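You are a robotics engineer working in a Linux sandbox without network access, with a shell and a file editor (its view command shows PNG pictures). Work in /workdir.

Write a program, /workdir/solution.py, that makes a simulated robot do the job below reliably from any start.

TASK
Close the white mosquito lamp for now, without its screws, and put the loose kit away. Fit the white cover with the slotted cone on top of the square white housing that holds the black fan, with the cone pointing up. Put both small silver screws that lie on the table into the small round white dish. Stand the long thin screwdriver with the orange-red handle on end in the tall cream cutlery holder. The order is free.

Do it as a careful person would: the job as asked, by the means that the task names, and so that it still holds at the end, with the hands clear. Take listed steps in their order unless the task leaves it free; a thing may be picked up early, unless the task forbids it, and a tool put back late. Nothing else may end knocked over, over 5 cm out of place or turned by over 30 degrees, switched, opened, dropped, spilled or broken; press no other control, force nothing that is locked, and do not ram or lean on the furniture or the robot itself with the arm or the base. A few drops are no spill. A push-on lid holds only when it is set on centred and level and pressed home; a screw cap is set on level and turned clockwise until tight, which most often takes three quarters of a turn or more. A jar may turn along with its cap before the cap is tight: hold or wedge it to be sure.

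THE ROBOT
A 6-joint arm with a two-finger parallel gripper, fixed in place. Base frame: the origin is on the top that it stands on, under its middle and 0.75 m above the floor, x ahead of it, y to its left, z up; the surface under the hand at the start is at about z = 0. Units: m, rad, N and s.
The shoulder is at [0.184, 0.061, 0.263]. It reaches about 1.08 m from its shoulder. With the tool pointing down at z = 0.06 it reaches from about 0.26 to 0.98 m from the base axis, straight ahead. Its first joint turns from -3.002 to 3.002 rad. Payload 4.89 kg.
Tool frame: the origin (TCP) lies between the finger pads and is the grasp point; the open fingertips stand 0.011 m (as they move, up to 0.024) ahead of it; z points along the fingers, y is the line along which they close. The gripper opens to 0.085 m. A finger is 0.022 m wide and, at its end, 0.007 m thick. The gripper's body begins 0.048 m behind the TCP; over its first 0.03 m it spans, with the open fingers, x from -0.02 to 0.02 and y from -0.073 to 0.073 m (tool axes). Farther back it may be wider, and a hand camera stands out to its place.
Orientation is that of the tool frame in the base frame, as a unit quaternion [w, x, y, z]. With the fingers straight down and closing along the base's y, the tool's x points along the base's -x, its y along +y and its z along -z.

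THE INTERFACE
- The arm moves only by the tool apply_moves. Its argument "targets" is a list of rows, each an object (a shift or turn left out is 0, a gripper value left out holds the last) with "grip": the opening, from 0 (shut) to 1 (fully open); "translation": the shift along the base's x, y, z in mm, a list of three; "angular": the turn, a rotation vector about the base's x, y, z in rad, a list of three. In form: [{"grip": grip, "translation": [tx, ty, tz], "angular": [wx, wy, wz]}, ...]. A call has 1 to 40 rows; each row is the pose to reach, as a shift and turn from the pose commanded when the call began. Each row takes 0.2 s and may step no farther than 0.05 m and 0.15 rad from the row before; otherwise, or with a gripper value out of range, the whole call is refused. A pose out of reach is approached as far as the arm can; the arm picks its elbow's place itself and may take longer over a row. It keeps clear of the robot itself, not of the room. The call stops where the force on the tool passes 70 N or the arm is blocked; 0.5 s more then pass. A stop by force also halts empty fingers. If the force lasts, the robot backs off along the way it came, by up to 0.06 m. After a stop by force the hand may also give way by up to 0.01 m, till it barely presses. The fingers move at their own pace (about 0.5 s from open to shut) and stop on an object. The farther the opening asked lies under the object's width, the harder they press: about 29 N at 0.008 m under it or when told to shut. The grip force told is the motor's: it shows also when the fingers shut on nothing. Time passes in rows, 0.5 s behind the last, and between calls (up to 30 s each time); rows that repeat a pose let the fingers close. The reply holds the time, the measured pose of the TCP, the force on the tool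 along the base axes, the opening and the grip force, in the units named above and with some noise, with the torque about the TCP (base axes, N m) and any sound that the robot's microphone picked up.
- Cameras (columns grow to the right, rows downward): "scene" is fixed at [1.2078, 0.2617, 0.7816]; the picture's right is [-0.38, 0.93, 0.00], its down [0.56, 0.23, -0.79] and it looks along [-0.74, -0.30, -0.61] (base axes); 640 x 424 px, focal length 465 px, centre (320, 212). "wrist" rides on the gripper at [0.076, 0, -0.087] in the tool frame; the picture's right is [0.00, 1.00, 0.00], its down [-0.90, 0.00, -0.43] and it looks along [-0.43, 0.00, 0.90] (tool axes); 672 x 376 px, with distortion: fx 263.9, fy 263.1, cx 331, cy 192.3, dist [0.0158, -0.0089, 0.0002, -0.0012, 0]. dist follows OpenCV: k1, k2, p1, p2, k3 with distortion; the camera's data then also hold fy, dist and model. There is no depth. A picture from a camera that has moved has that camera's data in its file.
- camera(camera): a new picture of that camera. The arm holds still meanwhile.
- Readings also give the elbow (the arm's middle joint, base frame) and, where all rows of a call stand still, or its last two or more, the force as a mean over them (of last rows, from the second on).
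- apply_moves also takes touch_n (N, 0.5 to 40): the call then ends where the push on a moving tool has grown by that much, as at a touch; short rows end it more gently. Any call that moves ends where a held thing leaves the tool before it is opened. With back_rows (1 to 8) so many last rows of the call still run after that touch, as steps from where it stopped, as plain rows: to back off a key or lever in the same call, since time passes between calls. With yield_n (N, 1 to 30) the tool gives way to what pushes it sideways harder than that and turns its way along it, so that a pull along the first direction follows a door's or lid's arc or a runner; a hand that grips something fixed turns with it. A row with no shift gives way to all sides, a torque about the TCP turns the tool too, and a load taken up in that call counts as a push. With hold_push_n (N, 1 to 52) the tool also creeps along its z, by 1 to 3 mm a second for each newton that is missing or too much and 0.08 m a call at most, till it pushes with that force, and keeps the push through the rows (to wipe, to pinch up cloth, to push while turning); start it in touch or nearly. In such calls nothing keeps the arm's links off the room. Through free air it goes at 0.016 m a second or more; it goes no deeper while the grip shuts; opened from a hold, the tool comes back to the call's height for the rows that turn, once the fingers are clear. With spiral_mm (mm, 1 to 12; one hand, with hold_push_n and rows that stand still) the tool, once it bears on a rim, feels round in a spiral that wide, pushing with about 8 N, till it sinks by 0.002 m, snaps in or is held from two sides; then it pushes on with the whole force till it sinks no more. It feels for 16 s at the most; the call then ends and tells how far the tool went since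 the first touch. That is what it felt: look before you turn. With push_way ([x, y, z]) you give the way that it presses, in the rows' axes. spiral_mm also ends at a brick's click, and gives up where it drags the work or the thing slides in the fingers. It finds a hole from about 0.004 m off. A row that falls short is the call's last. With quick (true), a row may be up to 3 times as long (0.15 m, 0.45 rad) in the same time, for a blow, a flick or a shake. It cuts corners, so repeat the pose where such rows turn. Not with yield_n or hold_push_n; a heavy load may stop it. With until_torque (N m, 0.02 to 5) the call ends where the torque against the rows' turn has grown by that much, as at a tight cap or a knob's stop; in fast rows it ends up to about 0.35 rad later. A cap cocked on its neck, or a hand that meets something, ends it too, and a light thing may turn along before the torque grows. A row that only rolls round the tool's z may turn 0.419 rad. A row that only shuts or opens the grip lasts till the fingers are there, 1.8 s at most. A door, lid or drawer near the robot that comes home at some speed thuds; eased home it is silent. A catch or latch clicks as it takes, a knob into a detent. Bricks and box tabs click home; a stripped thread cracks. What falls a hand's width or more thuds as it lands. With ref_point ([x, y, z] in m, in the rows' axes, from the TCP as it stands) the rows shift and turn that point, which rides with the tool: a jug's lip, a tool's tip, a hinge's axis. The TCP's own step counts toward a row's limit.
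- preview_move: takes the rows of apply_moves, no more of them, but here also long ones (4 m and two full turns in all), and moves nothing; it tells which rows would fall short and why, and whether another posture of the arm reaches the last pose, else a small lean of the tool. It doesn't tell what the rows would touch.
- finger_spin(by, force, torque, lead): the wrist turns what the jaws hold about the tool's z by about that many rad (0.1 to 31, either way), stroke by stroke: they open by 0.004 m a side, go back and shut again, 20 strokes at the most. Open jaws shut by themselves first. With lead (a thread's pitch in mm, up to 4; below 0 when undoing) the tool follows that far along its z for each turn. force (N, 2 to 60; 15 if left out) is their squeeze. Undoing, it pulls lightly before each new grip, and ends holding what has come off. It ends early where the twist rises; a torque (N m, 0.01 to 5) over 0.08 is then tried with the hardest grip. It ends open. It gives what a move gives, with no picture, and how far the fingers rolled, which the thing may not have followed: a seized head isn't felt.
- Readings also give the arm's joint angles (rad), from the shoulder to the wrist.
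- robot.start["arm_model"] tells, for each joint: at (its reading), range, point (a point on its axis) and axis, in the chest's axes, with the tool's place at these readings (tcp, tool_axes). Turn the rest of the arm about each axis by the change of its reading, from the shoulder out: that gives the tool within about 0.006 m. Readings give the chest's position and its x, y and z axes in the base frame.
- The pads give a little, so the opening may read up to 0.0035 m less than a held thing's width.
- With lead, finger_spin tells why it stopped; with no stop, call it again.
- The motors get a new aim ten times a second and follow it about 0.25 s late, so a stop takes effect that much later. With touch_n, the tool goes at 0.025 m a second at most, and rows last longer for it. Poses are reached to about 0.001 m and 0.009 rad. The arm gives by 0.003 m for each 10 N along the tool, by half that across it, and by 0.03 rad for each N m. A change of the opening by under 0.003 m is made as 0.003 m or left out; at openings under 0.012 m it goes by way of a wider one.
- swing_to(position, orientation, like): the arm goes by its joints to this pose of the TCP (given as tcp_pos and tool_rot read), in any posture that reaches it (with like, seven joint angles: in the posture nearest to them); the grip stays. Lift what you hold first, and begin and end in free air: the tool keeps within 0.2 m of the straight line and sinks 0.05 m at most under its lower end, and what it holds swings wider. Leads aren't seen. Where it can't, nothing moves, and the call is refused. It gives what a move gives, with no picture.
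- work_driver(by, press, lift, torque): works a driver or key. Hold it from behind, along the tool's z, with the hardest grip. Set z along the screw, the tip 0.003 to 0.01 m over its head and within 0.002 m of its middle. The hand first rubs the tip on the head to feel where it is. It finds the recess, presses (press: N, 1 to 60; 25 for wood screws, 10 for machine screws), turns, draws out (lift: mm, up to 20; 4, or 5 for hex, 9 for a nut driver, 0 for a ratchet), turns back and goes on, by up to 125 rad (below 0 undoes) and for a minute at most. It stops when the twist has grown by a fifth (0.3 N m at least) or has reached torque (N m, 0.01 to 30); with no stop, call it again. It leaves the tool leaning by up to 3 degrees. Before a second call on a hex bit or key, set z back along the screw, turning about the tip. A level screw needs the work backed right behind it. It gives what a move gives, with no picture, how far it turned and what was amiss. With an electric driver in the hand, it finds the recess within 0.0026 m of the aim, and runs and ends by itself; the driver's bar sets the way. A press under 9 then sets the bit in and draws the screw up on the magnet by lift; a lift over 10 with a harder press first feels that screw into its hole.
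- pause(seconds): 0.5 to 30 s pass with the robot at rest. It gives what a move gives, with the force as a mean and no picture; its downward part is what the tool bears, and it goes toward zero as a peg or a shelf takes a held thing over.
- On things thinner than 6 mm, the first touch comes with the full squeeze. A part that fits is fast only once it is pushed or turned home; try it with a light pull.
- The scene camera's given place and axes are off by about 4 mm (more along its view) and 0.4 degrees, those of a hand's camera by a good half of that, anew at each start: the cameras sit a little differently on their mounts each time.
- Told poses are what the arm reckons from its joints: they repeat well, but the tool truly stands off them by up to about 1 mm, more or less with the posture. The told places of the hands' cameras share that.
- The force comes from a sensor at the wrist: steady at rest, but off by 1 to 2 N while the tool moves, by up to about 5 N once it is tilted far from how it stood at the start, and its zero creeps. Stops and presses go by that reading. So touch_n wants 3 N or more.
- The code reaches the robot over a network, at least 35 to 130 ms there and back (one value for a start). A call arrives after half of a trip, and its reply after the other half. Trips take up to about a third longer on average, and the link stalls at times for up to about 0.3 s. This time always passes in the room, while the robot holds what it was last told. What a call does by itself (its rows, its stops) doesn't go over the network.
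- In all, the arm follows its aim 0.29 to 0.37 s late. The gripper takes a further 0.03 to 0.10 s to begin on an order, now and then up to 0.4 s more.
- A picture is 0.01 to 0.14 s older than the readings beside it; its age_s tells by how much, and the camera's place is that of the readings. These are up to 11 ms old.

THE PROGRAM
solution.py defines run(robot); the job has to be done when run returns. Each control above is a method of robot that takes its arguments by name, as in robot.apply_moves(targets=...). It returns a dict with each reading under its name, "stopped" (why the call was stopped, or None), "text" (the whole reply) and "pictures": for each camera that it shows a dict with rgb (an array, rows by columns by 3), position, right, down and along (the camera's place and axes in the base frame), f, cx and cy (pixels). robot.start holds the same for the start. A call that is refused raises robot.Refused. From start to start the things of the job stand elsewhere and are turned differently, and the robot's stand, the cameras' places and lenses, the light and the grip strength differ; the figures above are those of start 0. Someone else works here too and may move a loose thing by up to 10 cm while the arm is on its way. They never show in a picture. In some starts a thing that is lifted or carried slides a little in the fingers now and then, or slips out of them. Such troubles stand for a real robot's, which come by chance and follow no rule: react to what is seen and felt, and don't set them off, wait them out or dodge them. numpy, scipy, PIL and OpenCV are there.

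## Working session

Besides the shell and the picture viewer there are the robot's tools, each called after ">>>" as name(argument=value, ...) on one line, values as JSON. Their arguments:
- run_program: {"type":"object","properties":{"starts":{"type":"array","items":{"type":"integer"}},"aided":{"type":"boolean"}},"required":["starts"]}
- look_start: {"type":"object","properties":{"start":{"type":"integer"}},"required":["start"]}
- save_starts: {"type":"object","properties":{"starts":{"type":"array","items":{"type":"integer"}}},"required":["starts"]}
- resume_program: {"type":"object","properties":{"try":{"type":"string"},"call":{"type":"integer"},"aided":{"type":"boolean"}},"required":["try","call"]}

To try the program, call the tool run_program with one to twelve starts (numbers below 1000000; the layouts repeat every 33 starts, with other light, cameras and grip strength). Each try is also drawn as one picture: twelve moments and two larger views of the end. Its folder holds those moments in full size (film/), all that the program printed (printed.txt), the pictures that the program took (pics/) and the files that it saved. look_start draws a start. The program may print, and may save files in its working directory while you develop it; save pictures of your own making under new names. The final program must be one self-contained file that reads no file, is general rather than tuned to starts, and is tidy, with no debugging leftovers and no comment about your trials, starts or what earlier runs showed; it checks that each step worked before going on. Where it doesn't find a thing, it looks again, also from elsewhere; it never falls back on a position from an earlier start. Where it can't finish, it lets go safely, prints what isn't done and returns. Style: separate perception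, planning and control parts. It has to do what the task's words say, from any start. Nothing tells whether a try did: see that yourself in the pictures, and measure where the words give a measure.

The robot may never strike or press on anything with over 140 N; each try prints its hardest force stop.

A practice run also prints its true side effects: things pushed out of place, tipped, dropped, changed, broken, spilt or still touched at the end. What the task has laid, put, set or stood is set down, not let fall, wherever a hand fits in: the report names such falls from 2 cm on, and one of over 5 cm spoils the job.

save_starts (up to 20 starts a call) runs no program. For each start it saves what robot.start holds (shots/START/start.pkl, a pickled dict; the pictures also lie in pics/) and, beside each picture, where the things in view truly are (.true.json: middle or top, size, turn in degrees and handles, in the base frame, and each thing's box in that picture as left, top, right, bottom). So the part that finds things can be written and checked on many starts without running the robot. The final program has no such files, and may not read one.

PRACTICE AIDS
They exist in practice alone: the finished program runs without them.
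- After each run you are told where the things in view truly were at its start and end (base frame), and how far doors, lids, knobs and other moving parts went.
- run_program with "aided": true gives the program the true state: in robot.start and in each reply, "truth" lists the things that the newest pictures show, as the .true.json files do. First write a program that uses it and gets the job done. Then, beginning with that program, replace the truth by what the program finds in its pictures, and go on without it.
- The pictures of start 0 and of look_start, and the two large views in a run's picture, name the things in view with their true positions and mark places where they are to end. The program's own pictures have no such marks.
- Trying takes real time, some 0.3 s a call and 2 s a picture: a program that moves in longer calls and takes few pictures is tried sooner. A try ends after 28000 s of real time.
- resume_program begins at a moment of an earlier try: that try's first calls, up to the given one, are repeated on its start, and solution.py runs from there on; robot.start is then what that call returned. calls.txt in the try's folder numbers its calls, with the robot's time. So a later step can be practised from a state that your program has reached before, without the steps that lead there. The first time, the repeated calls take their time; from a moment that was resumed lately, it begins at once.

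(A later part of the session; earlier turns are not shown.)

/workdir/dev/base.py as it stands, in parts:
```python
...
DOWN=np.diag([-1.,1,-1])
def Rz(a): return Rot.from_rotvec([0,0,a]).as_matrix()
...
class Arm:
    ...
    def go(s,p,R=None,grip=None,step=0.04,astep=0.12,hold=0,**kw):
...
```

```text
go [0.7245 0.2018 0.0227] -> [0.7217, 0.2014, 0.0244] [-0.359, -0.033, 0.933, -0.012] F [-0.2, 2.6, 1.1] w 0.0336 0.0 stopped in row 8: the force on the tool changed by as much as was asked; the commanded pose now lies on the row's line, as far along as the tool got []
go [0.7217 0.2014 0.0254] -> [0.7216, 0.2016, 0.0255] [-0.358, -0.033, 0.933, -0.013] F [0.2, 2.6, 0.3] w 0.0336 0.1 None []
    driverdown red screwdriver [0.641, 0.196, 0.006] 94.0 92
go [0.7217 0.2014 0.0254] -> [0.7216, 0.2016, 0.0255] [-0.358, -0.033, 0.933, -0.013] F [-0.3, 3.0, 0.0] w 0.0176 26.1 None []
go [0.7217 0.2014 0.0554] -> [0.7215, 0.2014, 0.0559] [-0.358, -0.033, 0.933, -0.013] F [0.0, 2.8, -1.0] w 0.0176 25.4 None []
    driverheld red screwdriver [0.641, 0.195, 0.037] 94.0 92
go [0.7217 0.2014 0.3054] -> [0.7208, 0.2014, 0.3047] [-0.357, -0.033, 0.933, -0.012] F [0.3, 2.9, -0.4] w 0.0176 26.2 None []
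    driverhigh red screwdriver [0.64, 0.195, 0.286] 94.0 92
    driverhigh cutlery holder [0.543, 0.1, 0.11] 81.0 0
go [0.66   0.2014 0.42  ] -> [0.6606, 0.2016, 0.4198] [0.382, -0.001, 0.924, 0.0] F [1.1, -4.3, -1.3] w 0.0176 26.7 None []
    driververt red screwdriver [0.675, 0.201, 0.338] 90.0 179
    driververt cutlery holder [0.543, 0.1, 0.11] 81.0 0
go [0.5203 0.1    0.4062] -> [0.5206, 0.1003, 0.4053] [0.382, -0.001, 0.924, 0.0] F [0.7, -4.1, -1.5] w 0.0176 25.7 None []
    driverover red screwdriver [0.535, 0.1, 0.323] 90.0 179
    driverover cutlery holder [0.543, 0.1, 0.11] 81.0 0
go [0.5203 0.1    0.2562] -> [0.5197, 0.1007, 0.2563] [0.382, -0.001, 0.924, 0.0] F [0.8, -4.5, -1.4] w 0.0176 25.3 None []
    driverin red screwdriver [0.535, 0.1, 0.175] 90.0 179
    driverin cutlery holder [0.543, 0.1, 0.11] 81.0 0
go [0.5203 0.1    0.1762] -> [0.5207, 0.1006, 0.1963] [0.383, 0.0, 0.924, 0.0] F [0.2, -4.6, -0.6] w 0.0176 25.3 stopped in row 22: the force on the tool changed by as much as was asked; the commanded pose now lies on the row's line, as far along as the tool got []
go [0.5207 0.1006 0.1963] -> [0.5206, 0.1006, 0.1963] [0.383, 0.0, 0.924, 0.0] F [0.3, -4.9, -1.1] w 0.0296 0.1 None []
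go [0.4783 0.1006 0.2387] -> [0.4782, 0.1001, 0.2386] [0.384, -0.001, 0.924, 0.0] F [1.0, -4.4, -1.5] w 0.0296 0.0 None []
go [0.563 0.1   0.3  ] -> [0.562, 0.0997, 0.3] [0.0, 0.001, 1.0, 0.0] F [0.0, 0.4, -0.6] w 0.0852 0.1 None []
    driverdone red screwdriver [0.54, 0.104, 0.103] 54.0 151
    driverdone cutlery holder [0.543, 0.1, 0.11] 81.0 0

start 20: the program ran to its end; ended at 210 s after 154 calls; force stops 0; side effects: none; picture: runs/007_start20/film.png
truly, at the start (base frame, m): slotted cone cover middle [0.628, -0.431, 0.027], turned 70.0 degrees; mosquito lamp housing middle [0.612, -0.218, 0.04], turned 87.0 degrees; small dish middle [0.707, 0.262, 0.011], turned -102.0 degrees; red screwdriver middle [0.641, 0.146, 0.006], turned 94.0 degrees; cutlery holder middle [0.543, 0.05, 0.11], turned 81.0 degrees; cook button middle [0.402, -0.364, 0.186], slid to -0.0 (shut 0.0, open 0.002); warm button middle [0.382, -0.386, 0.186], slid to -0.0 (shut 0.0, open 0.002); rice cooker lid middle [0.3, -0.279, 0.173], turned to 0.1 degrees (shut 0.0, open 88.0); rice cooker handle middle [0.284, -0.155, 0.13], turned to -0.0 degrees (shut 0.0, open 98.0); fan lead middle [0.573, -0.19, 0.078]; stop button middle [0.242, -0.398, 0.186], slid to -0.0 (shut 0.0, open 0.002); fan rotor middle [0.611, -0.218, 0.066], turned to 5.0 degrees (shut 0.0, open 360.0); lamp fan middle [0.611, -0.218, 0.065], turned 84.0 degrees
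truly, at the end (base frame, m): slotted cone cover middle [0.611, -0.219, 0.102], turned 88.0 degrees; mosquito lamp housing middle [0.612, -0.218, 0.04], turned 87.0 degrees; long screw middle [0.706, 0.247, 0.006], turned -57.0 degrees; small dish middle [0.707, 0.262, 0.011], turned -102.0 degrees; long screw middle [0.706, 0.273, 0.006], turned -58.0 degrees; red screwdriver middle [0.521, 0.053, 0.112], turned 86.0 degrees; cutlery holder middle [0.541, 0.056, 0.11], turned 85.0 degrees; hot air brush switch middle [0.45, 0.133, 0.048], slid to -0.0 (shut 0.0, open 0.014); clear drip tray middle [0.542, 0.051, 0.013], turned 83.0 degrees; marker cap middle [0.463, 0.076, 0.008], turned -39.0 degrees; black screwdriver middle [0.625, -0.046, 0.011], turned -64.0 degrees; hot air brush middle [0.443, 0.12, 0.024], turned 92.0 degrees; green marker middle [0.433, 0.04, 0.008], turned -39.0 degrees; fan lead middle [0.572, -0.19, 0.076]; fan rotor middle [0.611, -0.218, 0.066], turned to 5.0 degrees (shut 0.0, open 360.0); lamp fan middle [0.611, -0.218, 0.065], turned 84.0 degrees
truly, parts that move: cook button slides from 0 (shut) to 2 (open) mm: -0 at the start, -0 to -0 on the way, -0 at the end; warm button slides from 0 (shut) to 2 (open) mm: -0 at the start, -0 to -0 on the way, -0 at the end; rice cooker lid turns from 0 (shut) to 88 (open) degrees: 0.1 at the start, 0.1 to 0.1 on the way, 0.1 at the end; rice cooker handle turns from 0 (shut) to 98 (open) degrees: -0 at the start, -0 to -0 on the way, -0 at the end; stop button slides from 0 (shut) to 2 (open) mm: -0 at the start, -0 to -0 on the way, -0 at the end; fan rotor turns from 0 (shut) to 360 (open) degrees: 5 at the start, 5 to 5 on the way, 5 at the end; hot air brush switch slides from 0 (shut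) to 14 (open) mm: -0 at the start, -0 to -0 on the way, -0 at the end; bottom right parts cabinet drawer slides from 0 (shut) to 109 (open) mm: 0 at the start, 0 to 0 on the way, 0 at the end

go [0.7245 0.1518 0.0227] -> [0.7245, 0.1529, 0.0236] [-0.382, -0.032, 0.923, -0.015] F [-0.4, -0.6, 2.7] w 0.0339 0.0 stopped in row 8: the force on the tool changed by as much as was asked; the commanded pose now lies on the row's line, as far along as the tool got []
go [0.7245 0.1529 0.0246] -> [0.7246, 0.153, 0.0245] [-0.382, -0.032, 0.924, -0.015] F [-0.2, -0.4, 1.7] w 0.0339 0.1 None []
    driverdown red screwdriver [0.641, 0.146, 0.006] 94.0 92
go [0.7245 0.1529 0.0246] -> [0.7246, 0.1531, 0.0245] [-0.382, -0.032, 0.924, -0.015] F [0.0, -0.3, 2.2] w 0.0175 20.7 None []
go [0.7245 0.1529 0.0546] -> [0.7245, 0.1528, 0.0543] [-0.382, -0.032, 0.924, -0.015] F [0.1, -0.2, 1.1] w 0.0175 21.2 None []
    driverheld red screwdriver [0.641, 0.146, 0.036] 94.0 92
go [0.7245 0.1529 0.3046] -> [0.7223, 0.1521, 0.3044] [-0.379, -0.033, 0.925, -0.014] F [-0.2, -0.3, 1.6] w 0.0175 20.8 None []
    driverhigh red screwdriver [0.638, 0.146, 0.285] 94.0 93
    driverhigh cutlery holder [0.541, 0.056, 0.11] 85.0 0
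go [0.66   0.1529 0.42  ] -> [0.66, 0.153, 0.4202] [0.384, 0.001, 0.923, -0.002] F [1.4, 1.2, -2.3] w 0.0175 20.7 None []
    driververt red screwdriver [0.679, 0.152, 0.336] 90.0 178
    driververt cutlery holder [0.541, 0.056, 0.11] 85.0 0
go [0.5183 0.056  0.4062] -> [0.5185, 0.0568, 0.4059] [0.384, 0.001, 0.923, -0.002] F [1.0, 1.0, -1.9] w 0.0175 20.7 None []
    driverover red screwdriver [0.537, 0.056, 0.322] 90.0 178
    driverover cutlery holder [0.541, 0.056, 0.11] 85.0 0
go [0.5183 0.056  0.2562] -> [0.518, 0.0562, 0.2565] [0.384, 0.001, 0.923, -0.002] F [1.4, 1.3, -1.1] w 0.0175 20.7 None []
    driverin red screwdriver [0.537, 0.055, 0.172] 90.0 178
    driverin cutlery holder [0.541, 0.056, 0.11] 85.0 0
go [0.5183 0.056  0.1762] -> [0.5188, 0.0558, 0.1984] [0.384, 0.001, 0.923, -0.002] F [1.7, 1.0, -0.9] w 0.0175 20.9 stopped in row 22: the force on the tool changed by as much as was asked; the commanded pose now lies on the row's line, as far along as the tool got []
go [0.5188 0.0558 0.1984] -> [0.5188, 0.0558, 0.1984] [0.384, 0.001, 0.923, -0.002] F [1.1, 1.2, -1.0] w 0.0297 0.0 None []
go [0.4764 0.0558 0.2408] -> [0.4758, 0.0555, 0.2397] [0.385, 0.0, 0.923, -0.001] F [1.5, 1.2, -1.8] w 0.0297 0.1 None []
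go [0.561 0.056 0.3  ] -> [0.5607, 0.056, 0.3005] [0.0, -0.001, 1.0, 0.002] F [-0.2, 0.6, 0.4] w 0.0851 0.0 None []
    driverdone red screwdriver [0.521, 0.053, 0.112] 86.0 167
    driverdone cutlery holder [0.541, 0.056, 0.11] 85.0 0

start 22: the program ran to its end; ended at 214 s after 154 calls; force stops 0; side effects: none; picture: runs/007_start22/film.png
truly, at the start (base frame, m): slotted cone cover middle [0.509, -0.505, 0.027], turned -4.0 degrees; mosquito lamp housing middle [0.612, -0.219, 0.04], turned 87.0 degrees; small dish middle [0.64, 0.3, 0.011], turned 90.0 degrees; red screwdriver middle [0.641, 0.146, 0.006], turned 94.0 degrees; cutlery holder middle [0.543, 0.05, 0.11], turned 81.0 degrees; vented catch box middle [0.35, 0.27, 0.031], turned 98.0 degrees; insulating tape middle [0.515, 0.385, 0.01], turned 90.0 degrees; hot air brush switch middle [0.45, 0.133, 0.048], slid to -0.0 (shut 0.0, open 0.014); pliers middle [0.581, 0.44, 0.008], turned 127.0 degrees; top third parts cabinet drawer middle [0.489, 0.711, 0.171], slid to 0.0 (shut 0.0, open 0.109); top second parts cabinet drawer middle [0.412, 0.711, 0.171], slid to 0.0 (shut 0.0, open 0.109); wooden box middle [0.288, 0.485, 0.03], turned 76.0 degrees; aa battery middle [0.478, 0.713, 0.16], turned 93.0 degrees; aa battery middle [0.422, 0.713, 0.16], turned 87.0 degrees; nut middle [0.572, 0.692, 0.157], turned 73.0 degrees
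truly, at the end (base frame, m): slotted cone cover middle [0.612, -0.22, 0.103], turned -89.0 degrees; mosquito lamp housing middle [0.611, -0.219, 0.04], turned 88.0 degrees; long screw middle [0.64, 0.282, 0.006], turned -53.0 degrees; small dish middle [0.64, 0.3, 0.011], turned 90.0 degrees; long screw middle [0.638, 0.31, 0.006], turned -55.0 degrees; red screwdriver middle [0.521, 0.047, 0.113], turned 86.0 degrees; cutlery holder middle [0.543, 0.05, 0.11], turned 81.0 degrees; hot air brush switch middle [0.45, 0.133, 0.048], slid to -0.0 (shut 0.0, open 0.014); clear drip tray middle [0.543, 0.049, 0.013], turned 81.0 degrees; marker cap middle [0.463, 0.076, 0.008], turned -39.0 degrees; black screwdriver middle [0.625, -0.047, 0.011], turned -64.0 degrees; hot air brush middle [0.443, 0.119, 0.024], turned 92.0 degrees; green marker middle [0.433, 0.04, 0.008], turned -39.0 degrees; fan lead middle [0.571, -0.191, 0.077]; fan rotor middle [0.611, -0.219, 0.066], turned to 5.0 degrees (shut 0.0, open 360.0); lamp fan middle [0.611, -0.219, 0.065], turned 85.0 degrees
truly, parts that move: hot air brush switch slides from 0 (shut) to 14 (open) mm: -0 at the start, -0 to -0 on the way, -0 at the end; top third parts cabinet drawer slides from 0 (shut) to 109 (open) mm: 0 at the start, 0 to 0 on the way, 0 at the end; top second parts cabinet drawer slides from 0 (shut) to 109 (open) mm: 0 at the start, 0 to 0 on the way, 0 at the end; cook button slides from 0 (shut) to 2 (open) mm: -0 at the start, -0 to -0 on the way, -0 at the end; warm button slides from 0 (shut) to 2 (open) mm: -0 at the start, -0 to -0 on the way, -0 at the end; rice cooker lid turns from 0 (shut) to 88 (open) degrees: 0.1 at the start, 0.1 to 0.1 on the way, 0.1 at the end; stop button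 slides from 0 (shut) to 2 (open) mm: -0 at the start, -0 to -0 on the way, -0 at the end; fan rotor turns from 0 (shut) to 360 (open) degrees: 5 at the start, 5 to 5 on the way, 5 at the end
45 0.1518 0.0227] -> [0.7248, 0.1522, 0.0244] [-0.383, -0.031, 0.923, -0.01] F [0.3, -0.3, 1.6] w 0.0344 0.0 stopped in row 8: the force on the tool changed by as much as was asked; the commanded pose now lies on the row's line, as far along as the tool got []
go [0.7248 0.1522 0.0254] -> [0.7252, 0.1522, 0.0254] [-0.383, -0.032, 0.923, -0.011] F [0.1, 0.1, 0.3] w 0.0344 0.0 None []
    driverdown red screwdriver [0.641, 0.146, 0.006] 94.0 92
go [0.7248 0.1522 0.0254] -> [0.7252, 0.1522, 0.0254] [-0.383, -0.032, 0.923, -0.011] F [0.2, -0.2, 0.2] w 0.0176 30.9 None []
go [0.7248 0.1522 0.0554] -> [0.7251, 0.1523, 0.0551] [-0.382, -0.032, 0.924, -0.011] F [-0.1, -0.1, -0.7] w 0.0176 30.9 None []
    driverheld red screwdriver [0.641, 0.146, 0.036] 94.0 92
go [0.7248 0.1522 0.3054] -> [0.7236, 0.1512, 0.2991] [-0.382, -0.032, 0.924, -0.01] F [0.2, 0.4, -0.4] w 0.0176 30.8 None []
    driverhigh red screwdriver [0.64, 0.145, 0.28] 94.0 92
    driverhigh cutlery holder [0.543, 0.05, 0.11] 81.0 0
go [0.66   0.1522 0.42  ] -> [0.6585, 0.1515, 0.4137] [0.384, -0.001, 0.923, -0.002] F [-2.8, -1.6, 0.3] w 0.0176 30.4 None []
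    driververt red screwdriver [0.678, 0.151, 0.33] 90.0 178
    driververt cutlery holder [0.543, 0.05, 0.11] 81.0 0
go [0.5203 0.05   0.4062] -> [0.5191, 0.0499, 0.3999] [0.384, -0.001, 0.923, -0.002] F [-2.2, -0.9, 0.1] w 0.0176 30.9 None []
    driverover red screwdriver [0.538, 0.05, 0.312] 90.0 178
    driverover cutlery holder [0.543, 0.05, 0.11] 81.0 0
go [0.5203 0.05   0.2562] -> [0.5192, 0.0498, 0.2496] [0.384, -0.001, 0.923, -0.002] F [-2.6, -1.7, 0.4] w 0.0176 30.6 None []
    driverin red screwdriver [0.538, 0.049, 0.16] 90.0 178
    driverin cutlery holder [0.543, 0.05, 0.11] 81.0 0
go [0.5203 0.05   0.1762] -> [0.5192, 0.0495, 0.2037] [0.384, -0.001, 0.923, -0.002] F [-2.5, -1.4, 1.4] w 0.0176 31.0 stopped in row 18: the force on the tool changed by as much as was asked; the commanded pose now lies on the row's line, as far along as the tool got []
go [0.5192 0.0495 0.2037] -> [0.5192, 0.0495, 0.2037] [0.384, -0.001, 0.923, -0.002] F [-2.5, -1.7, 0.1] w 0.0293 0.1 None []
go [0.4768 0.0495 0.2461] -> [0.4766, 0.0494, 0.2453] [0.385, -0.001, 0.923, -0.001] F [-2.5, -1.3, 0.5] w 0.0295 0.1 None []
go [0.563 0.05  0.3  ] -> [0.5626, 0.0499, 0.3003] [0.001, 0.001, 1.0, 0.001] F [-0.3, -0.4, -0.3] w 0.0853 0.0 None []
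    driverdone red screwdriver [0.521, 0.047, 0.113] 86.0 168
    driverdone cutlery holder [0.543, 0.05, 0.11] 81.0 0

start 24: the program ran to its end; ended at 227 s after 161 calls; force stops 0; side effects: none; picture: runs/007_start24/film.png
truly, at the start (base frame, m): slotted cone cover middle [0.521, -0.495, 0.027], turned -16.0 degrees; mosquito lamp housing middle [0.612, -0.218, 0.04], turned 87.0 degrees; small dish middle [0.663, 0.28, 0.011], turned -88.0 degrees; red screwdriver middle [0.641, 0.146, 0.006], turned 94.0 degrees; cutlery holder middle [0.543, 0.05, 0.11], turned 81.0 degrees; fan lead middle [0.573, -0.19, 0.078]; cook button middle [0.402, -0.364, 0.186], slid to -0.0 (shut 0.0, open 0.002); fan rotor middle [0.611, -0.218, 0.066], turned to 5.0 degrees (shut 0.0, open 360.0); lamp fan middle [0.611, -0.218, 0.065], turned 84.0 degrees; rice cooker lid middle [0.3, -0.279, 0.173], turned to 0.1 degrees (shut 0.0, open 88.0); warm button middle [0.382, -0.386, 0.186], slid to -0.0 (shut 0.0, open 0.002); rice cooker handle middle [0.284, -0.155, 0.13], turned to -0.0 degrees (shut 0.0, open 98.0); black screwdriver middle [0.625, -0.046, 0.011], turned -64.0 degrees
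truly, at the end (base frame, m): slotted cone cover middle [0.612, -0.219, 0.102], turned -91.0 degrees; mosquito lamp housing middle [0.612, -0.219, 0.04], turned 88.0 degrees; long screw middle [0.66, 0.265, 0.006], turned -61.0 degrees; small dish middle [0.663, 0.28, 0.011], turned -88.0 degrees; long screw middle [0.659, 0.29, 0.006], turned -68.0 degrees; red screwdriver middle [0.522, 0.035, 0.111], turned 63.0 degrees; cutlery holder middle [0.543, 0.05, 0.11], turned 81.0 degrees; hot air brush switch middle [0.45, 0.133, 0.048], slid to -0.0 (shut 0.0, open 0.014); clear drip tray middle [0.543, 0.049, 0.013], turned 81.0 degrees; marker cap middle [0.463, 0.076, 0.008], turned -39.0 degrees; black screwdriver middle [0.625, -0.046, 0.011], turned -64.0 degrees; hot air brush middle [0.443, 0.12, 0.024], turned 92.0 degrees; green marker middle [0.433, 0.04, 0.008], turned -39.0 degrees; fan lead middle [0.572, -0.191, 0.076]; fan rotor middle [0.612, -0.218, 0.066], turned to 4.6 degrees (shut 0.0, open 360.0); lamp fan middle [0.612, -0.218, 0.065], turned 85.0 degrees
truly, parts that move: cook button slides from 0 (shut) to 2 (open) mm: -0 at the start, -0 to -0 on the way, -0 at the end; fan rotor turns from 0 (shut) to 360 (open) degrees: 5 at the start, 4.6 to 5 on the way, 4.6 at the end; rice cooker lid turns from 0 (shut) to 88 (open) degrees: 0.1 at the start, 0.1 to 0.1 on the way, 0.1 at the end; warm button slides from 0 (shut) to 2 (open) mm: -0 at the start, -0 to -0 on the way, -0 at the end; rice cooker handle turns from 0 (shut) to 98 (open) degrees: -0 at the start, -0 to -0 on the way, -0 at the end; stop button slides from 0 (shut) to 2 (open) mm: -0 at the start, -0 to -0 on the way, -0 at the end; hot air brush switch slides from 0 (shut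) to 14 (open) mm: -0 at the start, -0 to -0 on the way, -0 at the end; top left parts cabinet drawer slides from 0 (shut) to 109 (open) mm: 0 at the start, 0 to 0 on the way, 0 at the end
 0.1 None []
go [0.7245 0.1518 0.0227] -> [0.7246, 0.1518, 0.0244] [-0.384, -0.034, 0.923, -0.015] F [0.7, 2.3, 1.0] w 0.0343 0.1 stopped in row 8: the force on the tool changed by as much as was asked; the commanded pose now lies on the row's line, as far along as the tool got []
go [0.7246 0.1518 0.0254] -> [0.7247, 0.1518, 0.0253] [-0.384, -0.035, 0.923, -0.016] F [0.6, 2.3, 0.1] w 0.0343 0.1 None []
    driverdown red screwdriver [0.641, 0.146, 0.006] 94.0 92
go [0.7246 0.1518 0.0254] -> [0.7247, 0.1518, 0.0253] [-0.384, -0.035, 0.923, -0.016] F [0.7, 2.2, 0.2] w 0.0175 31.8 None []
go [0.7246 0.1518 0.0554] -> [0.7249, 0.1518, 0.0552] [-0.383, -0.035, 0.923, -0.016] F [0.2, 2.5, -0.7] w 0.0175 31.8 None []
    driverheld red screwdriver [0.641, 0.145, 0.036] 94.0 92
go [0.7246 0.1518 0.3054] -> [0.7232, 0.1515, 0.2971] [-0.383, -0.034, 0.923, -0.015] F [0.3, 2.5, -0.3] w 0.0175 31.8 None []
    driverhigh red screwdriver [0.64, 0.145, 0.278] 94.0 92
    driverhigh cutlery holder [0.543, 0.05, 0.11] 81.0 0
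go [0.66   0.1518 0.42  ] -> [0.6593, 0.152, 0.4121] [0.385, 0.001, 0.923, 0.002] F [-2.1, 0.4, -3.6] w 0.0175 32.1 None []
    driververt red screwdriver [0.679, 0.152, 0.326] 90.0 178
    driververt cutlery holder [0.543, 0.05, 0.11] 81.0 0
go [0.5203 0.05   0.4062] -> [0.5196, 0.0507, 0.3977] [0.385, 0.0, 0.923, 0.002] F [-1.7, 0.4, -3.3] w 0.0175 31.9 None []
    driverover red screwdriver [0.538, 0.051, 0.31] 90.0 178
    driverover cutlery holder [0.543, 0.05, 0.11] 81.0 0
go [0.5203 0.05   0.2562] -> [0.5191, 0.0503, 0.2481] [0.386, 0.001, 0.923, 0.002] F [-2.7, 0.3, -3.7] w 0.0175 31.5 None []
    driverin red screwdriver [0.538, 0.05, 0.16] 90.0 178
    driverin cutlery holder [0.543, 0.05, 0.11] 81.0 0
go [0.5203 0.05   0.1762] -> [0.5195, 0.0497, 0.202] [0.386, 0.0, 0.922, 0.003] F [-1.9, -0.3, -2.3] w 0.0175 31.5 stopped in row 18: the force on the tool changed by as much as was asked; the commanded pose now lies on the row's line, as far along as the tool got []
go [0.5195 0.0497 0.202 ] -> [0.5194, 0.0497, 0.202] [0.386, 0.001, 0.922, 0.002] F [-1.9, -0.1, -2.9] w 0.0293 0.1 None []
go [0.4771 0.0497 0.2444] -> [0.4769, 0.0504, 0.2437] [0.387, 0.0, 0.922, 0.003] F [-1.6, -0.5, -3.7] w 0.0293 0.1 None []
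go [0.563 0.05  0.3  ] -> [0.5623, 0.0502, 0.3004] [-0.004, 0.001, 1.0, -0.004] F [0.3, 0.1, 0.1] w 0.085 0.1 None []
    driverdone red screwdriver [0.522, 0.035, 0.111] 63.0 164
    driverdone cutlery holder [0.543, 0.05, 0.11] 81.0 0
```

```bash
cd /workdir
for d in runs/007_start*; do echo == $d; grep -E "MOVED|LOST|HEARD|leaves|left" $d/printed.txt | cut -c1-220; grep -E "^    (cover|screwheld|screwdown|dishnear)" $d/printed.txt | grep -v "housing" | sed -e 's/slotted cone cover//; s/long screw/S/; s/small dish/D/' | tr -s ' ' | tr '\n' ';' | cut -c1-0 ; done 2>/dev/null; python3 - <<'E'
import pickle,glob,numpy as np
for d in sorted(glob.glob('/workdir/runs/007_start*')):
    L=pickle.load(open(d+'/log.pkl','rb')); out=[]
    for e in L:
        if e['tag'] in('coverheld','coverover','coverover2','coveron','coverdone'):
            t=[t for t in e['truth'] if t['name']=='slotted cone cover']
            if t: out.append(f"{e['tag'][5:]} {np.round((np.array(t[0]['centre'])-e['p'])*1000).astype(int)} t{t[0]['tilt']} w{e['w']*1000:.1f}")
    print(d[-7:],' | '.join(out))
E
grep -n -E "screw|w 0.00" runs/007_start3/printed.txt | cut -c1-130 | sed -n 1,42p
```

```text
== runs/007_start1
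HEARD snap
== runs/007_start13
HEARD snap
== runs/007_start15
MOVED cover
HEARD snap
== runs/007_start20
HEARD snap
== runs/007_start22
HEARD None
== runs/007_start24
MOVED cover
HEARD snap
== runs/007_start3
go [ 0.5773 -0.1093  0.0648] -> [0.5774, -0.1091, 0.0645] [-0.001, 0.0, 1.0, 0.001] F [-0.3, 0.0, -0.4] w 0.0 25.3 stopped in row 2: the held thing left the tool; the commanded pose is now the measured one []
go [ 0.6481 -0.1094  0.0649] -> [0.6484, -0.1094, 0.0647] [-0.001, 0.001, 1.0, 0.001] F [-0.1, 0.3, -0.4] w 0.0 26.2 stopped in row 2: the held thing left the tool; the commanded pose is now the measured one []
MOVED cover
HEARD snap
== runs/007_start5
HEARD None
== runs/007_start7
HEARD snap
== runs/007_start9
HEARD snap
_start1 held [  0  -1 -45] t0 w30.0 | over [ -1  -1 -45] t0 w30.0 | over2 [  0   0 -45] t0 w32.3 | on [  0   0 -44] t0 w32.7 | done [   1   -1 -105] t1 w59.7
start13 held [  0   1 -45] t0 w30.0 | over [  0   1 -45] t0 w30.0 | over2 [  0   1 -45] t0 w32.5 | on [  0   0 -45] t0 w32.9 | done [   1   -1 -104] t1 w59.7
start15 held [  0  -1 -45] t0 w30.4 | over [  1  -1 -45] t0 w30.4 | over2 [  0   0 -45] t0 w32.4 | on [  1   0 -45] t0 w32.8 | done [   1    0 -104] t1 w59.6
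start20 held [ -1  -1 -44] t1 w30.4 | over [  0  -1 -44] t1 w30.4 | over2 [  0   0 -45] t0 w32.5 | on [  0   0 -44] t0 w32.9 | done [  -1   -2 -104] t1 w59.8
start22 held [  0  -1 -46] t0 w32.1 | over [ -1   1 -46] t0 w32.1 | over2 [  0   0 -46] t0 w32.8 | on [ -1   0 -46] t0 w32.8 | done [  -1    0 -106] t0 w59.2
start24 held [ -1   1 -45] t0 w30.0 | over [  0   0 -46] t0 w30.0 | over2 [  0   0 -45] t0 w32.4 | on [  0  -1 -46] t0 w32.8 | done [   0   -1 -105] t1 w59.7
_start3 held [  0   0 -45] t0 w30.0 | over [  0   0 -46] t0 w30.0 | over2 [ -1   0 -45] t0 w32.5 | on [ -1   0 -46] t0 w32.8 | done [   0    0 -105] t1 w59.6
_start5 held [ -1   0 -46] t0 w30.0 | over [ -1   1 -46] t0 w30.4 | over2 [ -1   1 -46] t0 w32.5 | on [ -1   1 -45] t0 w32.9 | done [  -1    1 -106] t1 w59.3
_start7 held [  0  -1 -44] t0 w29.9 | over [  1  -1 -44] t0 w29.9 | over2 [  1  -1 -45] t0 w32.4 | on [  1  -1 -45] t0 w32.9 | done [   1   -1 -104] t1 w59.6
_start9 held [  0   1 -45] t0 w30.0 | over [  0   0 -45] t0 w30.0 | over2 [  0   1 -45] t0 w32.4 | on [  0   1 -45] t0 w32.8 | done [  -1    1 -105] t1 w59.5
24:    screwsearch long screw [0.58, -0.109, 0.002] 90.0 86
25:    screwsearch long screw [0.65, -0.109, 0.002] 90.0 86
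27:    screwnear long screw [0.58, -0.109, 0.002] 90.0 86
28:    screwnear long screw [0.65, -0.109, 0.002] 90.0 86
31:    screwdown long screw [0.58, -0.109, 0.002] 90.0 86
32:    screwdown long screw [0.65, -0.109, 0.002] 90.0 86
48:    dishdone long screw [0.65, -0.109, 0.002] 90.0 86
52:    screwsearch long screw [0.58, -0.109, 0.002] 90.0 86
53:    screwsearch long screw [0.65, -0.109, 0.002] 90.0 86
55:    screwnear long screw [0.58, -0.109, 0.002] 90.0 86
56:    screwnear long screw [0.65, -0.109, 0.002] 90.0 86
59:    screwdown long screw [0.58, -0.109, 0.002] 90.0 86
60:    screwdown long screw [0.65, -0.109, 0.002] 90.0 86
63:    screwheld long screw [0.58, -0.109, 0.002] -79.0 86
77:    dishdone long screw [0.65, -0.109, 0.002] 90.0 86
81:    screwsearch long screw [0.58, -0.109, 0.002] -79.0 86
82:    screwsearch long screw [0.65, -0.109, 0.002] 90.0 86
84:    screwnear long screw [0.58, -0.109, 0.002] -79.0 86
85:    screwnear long screw [0.65, -0.109, 0.002] 90.0 86
88:    screwdown long screw [0.58, -0.109, 0.002] -79.0 86
89:    screwdown long screw [0.65, -0.109, 0.002] 90.0 86
90:go [ 0.5782 -0.1091  0.0248] -> [0.5782, -0.1091, 0.0249] [0.0, 0.002, 1.0, 0.004] F [0.3, 0.3, 0.5] w 0.0056 29.6 None []
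91:go [ 0.5782 -0.1091  0.0648] -> [0.5777, -0.1095, 0.0646] [0.0, 0.002, 1.0, 0.004] F [0.4, 0.5, -0.2] w 0.0056 29.9 None []
92:    screwheld long screw [0.579, -0.109, 0.042] -79.0 86
93:    screwheld long screw [0.65, -0.109, 0.002] 90.0 86
94:go [ 0.65  -0.109  0.12 ] -> [0.6498, -0.1079, 0.1202] [-0.001, 0.002, 1.0, 0.004] F [0.4, 0.2, -0.4] w 0.0056 29.9 None []
95:go [ 0.65  -0.109  0.12 ] -> [0.6499, -0.1086, 0.1204] [0.0, 0.949, 0.317, -0.001] F [0.2, 0.4, -0.6] w 0.0056 29.7 None []
96:go [ 0.67  -0.109  0.08 ] -> [0.6701, -0.109, 0.08] [0.0, 0.948, 0.317, -0.001] F [0.3, 0.3, -0.1] w 0.0056 29.5 None []
97:go [0.67 0.2  0.08] -> [0.6697, 0.2009, 0.0798] [0.0, 0.948, 0.317, -0.001] F [-0.2, -0.3, 0.1] w 0.0056 29.5 None []
98:go [0.64 0.3  0.07] -> [0.6394, 0.3005, 0.0706] [0.0, 0.948, 0.317, 0.0] F [0.4, 0.1, -0.2] w 0.0053 29.7 None []
99:    dishnear long screw [0.638, 0.299, 0.048] 138.0 86
101:go [0.64  0.312 0.045] -> [0.6398, 0.3127, 0.0448] [0.0, 0.948, 0.318, -0.001] F [0.1, 0.2, -0.3] w 0.0053 29.5 None []
102:    dishnear long screw [0.639, 0.311, 0.022] 138.0 87
104:go [0.64  0.312 0.02 ] -> [0.6399, 0.3123, 0.029] [-0.001, 0.948, 0.317, -0.001] F [0.6, 0.1, 0.5] w 0.0053 30.1 stopped in ro
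105:go [0.6399 0.3123 0.03  ] -> [0.6399, 0.3124, 0.03] [-0.001, 0.948, 0.317, -0.001] F [0.5, 0.2, 0.2] w 0.0053 29.6 None []
108:    dishdone long screw [0.639, 0.311, 0.006] 138.0 86
110:    dishdone long screw [0.65, -0.109, 0.002] 90.0 86
114:    screwsearch long screw [0.65, -0.109, 0.002] 90.0 86
116:    screwnear long screw [0.65, -0.109, 0.002] 90.0 86
119:    screwdown long screw [0.65, -0.109, 0.002] 90.0 86
122:    screwheld long screw [0.65, -0.109, 0.002] 80.0 86
128:    dishnear long screw [0.639, 0.311, 0.006] 138.0 86
```

```bash
cd /workdir && sed -n '28,36p;57,63p;86,91p;117,122p' runs/007_start3/printed.txt | cut -c1-170; for s in 5 22; do echo; grep -A6 "coverover2 mos" runs/007_start$s/printed.txt | cut -c1-150; done;  for s in 1 5 7 9 13 15 20 22 24; do grep -B2 -m2 "screwheld" runs/007_start$s/printed.txt | grep ^go | head -2| sed -e 's/.*-> //' | cut -c1-100 | tr '\n' ' '; echo; done; python3 - <<'E'
import pickle,cv2,numpy as np
L=pickle.load(open('/workdir/runs/007_start3/log.pkl','rb'))
ims=[cv2.resize(e['pic']['rgb'][170:300,270:400,::-1],None,fx=3,fy=3,interpolation=cv2.INTER_CUBIC) for e in L if e['tag'] in('screwdown','screwheld')]
cv2.imwrite('/workdir/dev/m1.png',np.vstack([np.hstack(ims[0::2]),np.hstack(ims[1::2])]))
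E
```

```text
    screwnear long screw [0.65, -0.109, 0.002] 90.0 86
go [ 0.578 -0.109  0.035] -> [0.529, -0.1097, 0.0395] [0.058, 0.002, 0.998, 0.001] F [-0.1, 0.3, 0.0] w 0.0171 0.1 None []
go [ 0.578 -0.109  0.02 ] -> [0.529, -0.1098, 0.0258] [0.058, 0.002, 0.998, 0.001] F [0.1, 0.2, 0.6] w 0.0171 0.0 stopped in row 8: the force on the tool changed by as mu
    screwdown long screw [0.58, -0.109, 0.002] 90.0 86
    screwdown long screw [0.65, -0.109, 0.002] 90.0 86
go [ 0.529  -0.1098  0.0258] -> [0.529, -0.1098, 0.0258] [0.058, 0.002, 0.998, 0.001] F [0.1, 0.2, 0.1] w 0.0 24.5 None []
go [ 0.529  -0.1098  0.0658] -> [0.5289, -0.1097, 0.0658] [0.058, 0.002, 0.998, 0.0] F [0.0, 0.2, -0.4] w 0.0 24.1 None []
go [ 0.65  -0.109  0.12 ] -> [0.6499, -0.1088, 0.12] [0.057, 0.002, 0.998, 0.0] F [0.2, 0.3, -0.2] w 0.0 24.3 None []
go [ 0.65  -0.109  0.12 ] -> [0.6499, -0.1091, 0.1197] [0.0, 0.949, 0.316, -0.001] F [-0.1, 0.0, -0.4] w 0.0 24.6 None []
go [ 0.578 -0.109  0.035] -> [0.5771, -0.1093, 0.0349] [-0.002, -0.001, 1.0, 0.001] F [-0.1, 0.5, 0.2] w 0.0168 0.0 None []
go [ 0.578 -0.109  0.02 ] -> [0.5773, -0.1093, 0.0248] [-0.001, 0.0, 1.0, 0.001] F [-0.4, 0.1, 0.8] w 0.0168 0.1 stopped in row 8: the force on the tool changed by as muc
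    screwdown long screw [0.58, -0.109, 0.002] 90.0 86
    screwdown long screw [0.65, -0.109, 0.002] 90.0 86
go [ 0.5773 -0.1093  0.0248] -> [0.578, -0.1097, 0.0294] [-0.001, 0.0, 1.0, 0.001] F [-1.1, 1.5, 10.9] w 0.0 21.7 None []
go [ 0.5773 -0.1093  0.0648] -> [0.5774, -0.1091, 0.0645] [-0.001, 0.0, 1.0, 0.001] F [-0.3, 0.0, -0.4] w 0.0 25.3 stopped in row 2: the held thing left the tool; the com
    screwheld long screw [0.58, -0.109, 0.002] -79.0 86
go [ 0.578 -0.109  0.035] -> [0.5779, -0.1091, 0.0345] [-0.001, 0.002, 1.0, 0.004] F [0.1, 0.4, -0.4] w 0.0168 0.1 None []
go [ 0.578 -0.109  0.02 ] -> [0.5782, -0.1091, 0.0248] [0.0, 0.002, 1.0, 0.004] F [0.4, 0.3, 0.7] w 0.0168 0.0 stopped in row 7: the force on the tool changed by as much 
    screwdown long screw [0.58, -0.109, 0.002] -79.0 86
    screwdown long screw [0.65, -0.109, 0.002] 90.0 86
go [ 0.5782 -0.1091  0.0248] -> [0.5782, -0.1091, 0.0249] [0.0, 0.002, 1.0, 0.004] F [0.3, 0.3, 0.5] w 0.0056 29.6 None []
go [ 0.5782 -0.1091  0.0648] -> [0.5777, -0.1095, 0.0646] [0.0, 0.002, 1.0, 0.004] F [0.4, 0.5, -0.2] w 0.0056 29.9 None []
go [ 0.648 -0.109  0.035] -> [0.648, -0.1095, 0.0343] [-0.002, 0.001, 1.0, 0.001] F [0.4, 0.2, 0.2] w 0.0168 0.0 None []
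go [ 0.648 -0.109  0.02 ] -> [0.6481, -0.1094, 0.0249] [-0.002, 0.001, 1.0, 0.001] F [0.1, 0.3, 0.6] w 0.0168 0.0 stopped in row 7: the force on the tool changed by as mu
    screwdown long screw [0.65, -0.109, 0.002] 90.0 86
go [ 0.6481 -0.1094  0.0249] -> [0.6486, -0.1094, 0.0292] [-0.002, 0.001, 1.0, 0.001] F [-0.3, 1.0, 10.1] w 0.0 22.2 None []
go [ 0.6481 -0.1094  0.0649] -> [0.6484, -0.1094, 0.0647] [-0.001, 0.001, 1.0, 0.001] F [-0.1, 0.3, -0.4] w 0.0 26.2 stopped in row 2: the held thing left the tool; the c
    screwheld long screw [0.65, -0.109, 0.002] 80.0 86

    coverover2 mosquito lamp housing [0.612, -0.169, 0.04] 87.0 0
go [ 0.613 -0.17   0.135] -> [0.613, -0.1702, 0.1482] [0.0, 0.026, 1.0, 0.003] F [1.0, -0.4, 2.0] w 0.0329 35.4 stopped in row 18: the force on the to
HEARD None
    coveron slotted cone cover [0.612, -0.169, 0.103] 88.0 0
    coveron mosquito lamp housing [0.612, -0.169, 0.04] 87.0 0
go [ 0.613  -0.1702  0.1482] -> [0.6132, -0.1701, 0.1473] [0.0, 0.026, 1.0, 0.003] F [0.5, 0.3, 0.0] w 0.0593 0.0 None []
go [ 0.613  -0.1702  0.2082] -> [0.6128, -0.1699, 0.208] [0.001, 0.026, 1.0, 0.003] F [0.6, 0.2, -0.4] w 0.0593 0.0 None []

    coverover2 mosquito lamp housing [0.612, -0.219, 0.04] 87.0 0
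go [ 0.613 -0.22   0.135] -> [0.6128, -0.2198, 0.1489] [0.0, 0.029, 1.0, -0.004] F [-1.4, -0.4, 0.7] w 0.0328 30.8 stopped in row 16: the force on the
HEARD None
    coveron slotted cone cover [0.612, -0.22, 0.103] -89.0 0
    coveron mosquito lamp housing [0.611, -0.219, 0.04] 88.0 0
go [ 0.6128 -0.2198  0.1489] -> [0.6129, -0.2199, 0.1489] [0.0, 0.029, 1.0, 0.0] F [-0.6, -0.5, -0.1] w 0.0592 0.0 None []
go [ 0.6128 -0.2198  0.2089] -> [0.6131, -0.2199, 0.209] [0.001, 0.029, 1.0, 0.0] F [-0.5, -0.4, -0.6] w 0.0592 0.0 None []
[0.5784, -0.1081, 0.0242] [-0.002, 0.0, 1.0, 0.001] F [0.1, -0.8, 0.4] w 0.0053 27.8 None [] [0.5782, -0.1081, 0.0641] [-0.002, 0.0, 1.0, 0.001] F [0.1, -0.1, 0.1] w 0.0053 28.1 None [] 
[0.5784, -0.0593, 0.0245] [-0.002, 0.001, 1.0, -0.001] F [0.2, 0.5, 0.1] w 0.0051 33.5 None [] [0.5779, -0.0589, 0.0647] [-0.001, 0.001, 1.0, -0.001] F [0.1, 0.5, 0.1] w 0.0051 33.6 None [] 
[0.5775, -0.1081, 0.0242] [0.001, -0.002, 1.0, 0.001] F [-0.3, 0.0, 0.1] w 0.0053 28.6 None [] [0.5774, -0.1082, 0.0645] [0.001, -0.002, 1.0, 0.001] F [-0.3, -0.3, 0.0] w 0.0053 28.6 None [] 
[0.578, -0.1085, 0.0244] [-0.002, -0.001, 1.0, -0.003] F [-0.3, 0.4, -0.2] w 0.0052 28.4 None [] [0.5783, -0.1083, 0.0645] [-0.002, -0.001, 1.0, -0.003] F [0.4, 1.1, -0.3] w 0.0052 27.9 None [] 
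[0.5779, -0.1082, 0.0242] [0.001, 0.001, 1.0, 0.002] F [0.0, 0.1, 0.0] w 0.0051 28.3 None [] [0.5776, -0.1081, 0.0643] [0.001, 0.001, 1.0, 0.002] F [-0.3, -0.4, 0.0] w 0.0051 29.2 None [] 
[0.5783, -0.0579, 0.0243] [-0.001, 0.0, 1.0, 0.0] F [0.0, 0.3, 0.0] w 0.0052 24.1 None [] [0.5777, -0.0575, 0.0643] [-0.001, 0.0, 1.0, 0.0] F [0.3, 0.2, -0.3] w 0.0052 23.8 None [] 
[0.5771, -0.108, 0.0234] [0.0, 0.0, 1.0, -0.004] F [0.1, 0.0, 0.5] w 0.0056 19.5 None [] [0.5772, -0.1079, 0.0638] [0.0, 0.0, 1.0, -0.004] F [0.1, -0.4, -0.1] w 0.0056 19.3 None [] 
[0.5782, -0.1076, 0.0244] [0.002, 0.002, 1.0, 0.001] F [-0.3, -0.5, 0.7] w 0.0056 28.7 None [] [0.5779, -0.1079, 0.0643] [0.002, 0.002, 1.0, 0.001] F [-0.4, -0.2, -0.2] w 0.0056 28.4 None [] 
[0.5775, -0.1077, 0.0243] [0.001, 0.002, 1.0, 0.001] F [-0.1, 0.3, -0.5] w 0.0051 30.0 None [] [0.5773, -0.1075, 0.0646] [0.001, 0.002, 1.0, 0.001] F [-0.5, -0.3, -0.6] w 0.0051 29.9 None [] 
```

View /workdir/dev/m1.png

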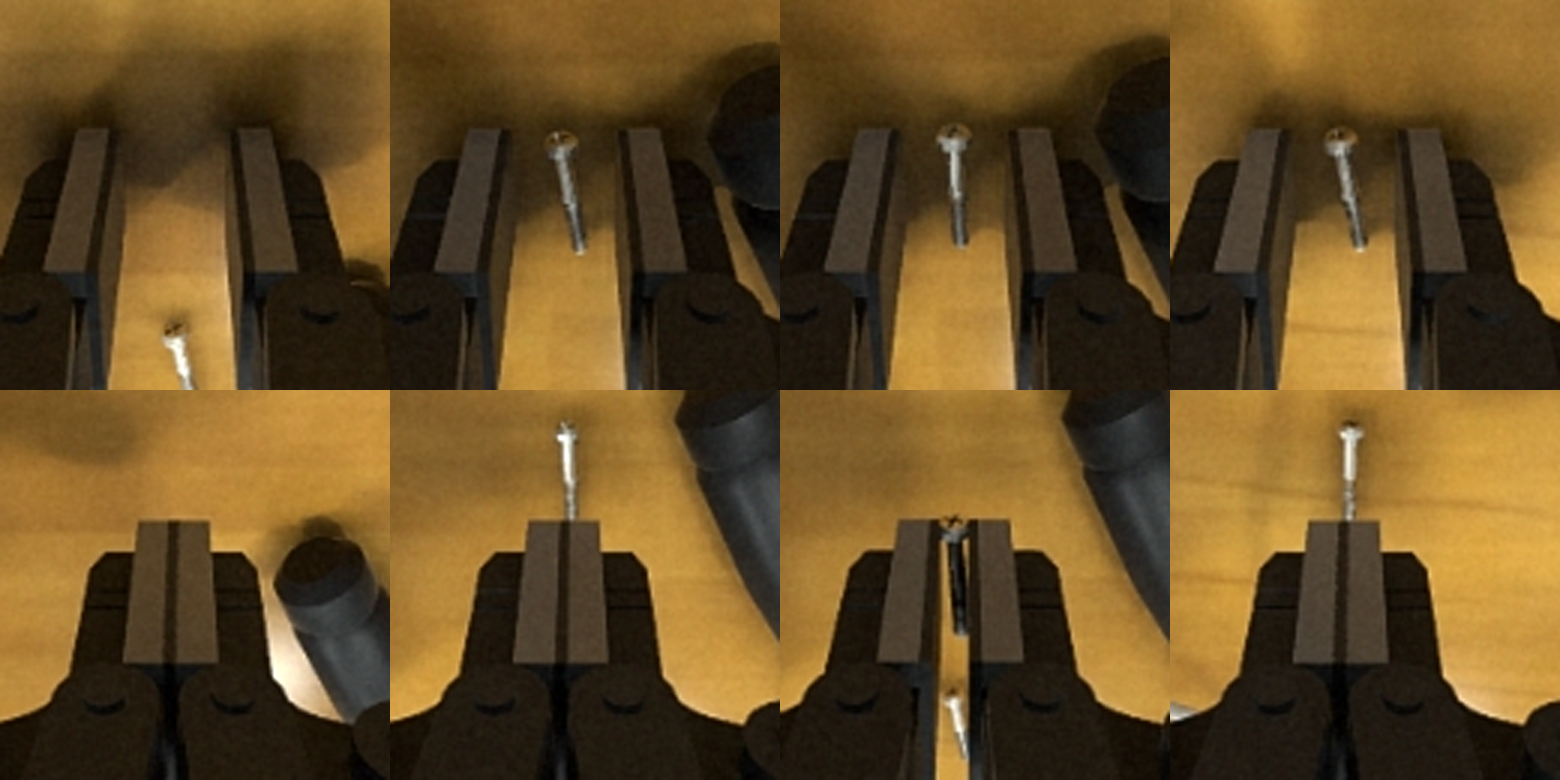

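```bash
cd /workdir
sed -n '1,23p' runs/007_start3/printed.txt | grep ^go | cut -c1-110 | tail -6; python3 - <<'E'
import pickle,numpy as np
L=pickle.load(open('/workdir/runs/007_start20/log.pkl','rb')); last=None
for e in L:
    t=[t for t in e['truth'] if t['name']=='cutlery holder']
    if t and (t[0]['centre'],t[0]['yaw'])!=last: last=(t[0]['centre'],t[0]['yaw']); print(e['tag'],e['p'],last)
E
awk '{ if (match($0,/F \[[^]]*\]/)) { s=substr($0,RSTART+3,RLENGTH-4); split(s,a,","); if (a[1]^2+a[2]^2>6) print substr($0,1,120) } }' runs/007_start20/printed.txt | head -4
cat dev/base.py > solution.py; cat >> solution.py <<'E'
def run(robot):
    a=Arm(robot); L=[]
    s=robot.start['pictures']['scene']
    for R,g in ((DOWN,0.2),(Rz(1.57)@DOWN,0.2),(Rz(2.6)@DOWN,0.2),(Rz(2.6)@DOWN,1),(Rz(-1.3)@DOWN,1)):
        o=a.go([0.86,0.05,0.33],R,grip=g,hold=3); p=robot.camera(camera='scene'); L.append((p['pictures']['scene'],o['tcp_pos'],o['tool_rot'],o['width'],o['joint angles']))
    pickle.dump(L,open('hand.pkl','wb'))
    o=robot.preview_move(targets=[{'translation':[300,0,0]},{'translation':[0,0,0],'angular':[0,0,-3]}]); print(o)
E
sed -i 's/^        print(.go.*$/        pass/' solution.py
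```

```text
go [ 0.612 -0.219  0.16 ] -> [0.5632, -0.2196, 0.1642] [0.048, 0.604, 0.795, -0.035] F [0.1, 0.2, 0.2] w 0.085
go [ 0.612 -0.219  0.25 ] -> [0.5629, -0.2199, 0.2545] [0.021, 0.93, 0.363, -0.054] F [0.3, 0.0, -0.2] w 0.085
go [ 0.612 -0.219  0.16 ] -> [0.5635, -0.2203, 0.1649] [0.021, 0.93, 0.363, -0.054] F [0.0, 0.1, -0.1] w 0.085
go [ 0.612 -0.219  0.3  ] -> [0.5622, -0.2196, 0.3051] [0.021, 0.93, 0.363, -0.053] F [0.4, 0.0, -1.1] w 0.085
go [ 0.62  -0.109  0.3  ] -> [0.5706, -0.1094, 0.3042] [0.058, 0.001, 0.998, 0.0] F [-0.2, -0.6, -0.2] w 0.017
go [ 0.62  -0.109  0.15 ] -> [0.5706, -0.11, 0.1546] [0.058, 0.002, 0.998, 0.001] F [-0.3, 0.4, 0.0] w 0.0171 
survey [0.5603, -0.4504, 0.3596] ([0.543, 0.05, 0.11], 81.0)
dishnear [0.6581, 0.2608, 0.0744] ([0.541, 0.056, 0.11], 85.0)
```

>>> run_program(starts=[2])

```text
start 2: the program ran to its end; ended at 16 s after 11 calls; force stops 0; side effects: none; picture: runs/008_start2/film.png
truly, at the start (base frame, m): slotted cone cover middle [0.63, -0.36, 0.027], turned 90.0 degrees; mosquito lamp housing middle [0.612, -0.218, 0.04], turned 87.0 degrees; small dish middle [0.64, 0.3, 0.011], turned 90.0 degrees; red screwdriver middle [0.641, 0.146, 0.006], turned 94.0 degrees; cutlery holder middle [0.543, 0.05, 0.11], turned 81.0 degrees; cook button middle [0.402, -0.364, 0.186], slid to -0.0 (shut 0.0, open 0.002); warm button middle [0.382, -0.386, 0.186], slid to -0.0 (shut 0.0, open 0.002); rice cooker lid middle [0.3, -0.279, 0.173], turned to 0.1 degrees (shut 0.0, open 88.0); rice cooker handle middle [0.284, -0.155, 0.13], turned to -0.0 degrees (shut 0.0, open 98.0); rice cooker middle [0.3, -0.275, 0.079], turned 97.0 degrees
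truly, at the end (base frame, m): slotted cone cover middle [0.63, -0.36, 0.027], turned 90.0 degrees; mosquito lamp housing middle [0.612, -0.218, 0.04], turned 87.0 degrees; small dish middle [0.64, 0.3, 0.011], turned 90.0 degrees; long screw middle [0.65, -0.108, 0.002], turned 90.0 degrees; red screwdriver middle [0.641, 0.146, 0.006], turned 94.0 degrees; cutlery holder middle [0.543, 0.05, 0.11], turned 81.0 degrees; black screwdriver middle [0.625, -0.046, 0.011], turned -64.0 degrees
truly, parts that move: cook button slides from 0 (shut) to 2 (open) mm: -0 at the start, -0 to -0 on the way, -0 at the end; warm button slides from 0 (shut) to 2 (open) mm: -0 at the start, -0 to -0 on the way, -0 at the end; rice cooker lid turns from 0 (shut) to 88 (open) degrees: 0.1 at the start, 0.1 to 0.1 on the way, 0.1 at the end; rice cooker handle turns from 0 (shut) to 98 (open) degrees: -0 at the start, -0 to -0 on the way, -0 at the end
{'stopped': None, 'text': 'would fall short: row 1, 2 (row 1: joint 3, 6 at its end (1 is at the shoulder); short by 0.232 m and 0.0 rad; another posture of the arm reaches the last pose)', 'would fall short': 'row 1, 2 (row 1: joint 3, 6 at its end (1 is at the shoulder); short by 0.232 m and 0.0 rad; another posture of the arm reaches the last pose)', 'pictures': {}}
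```

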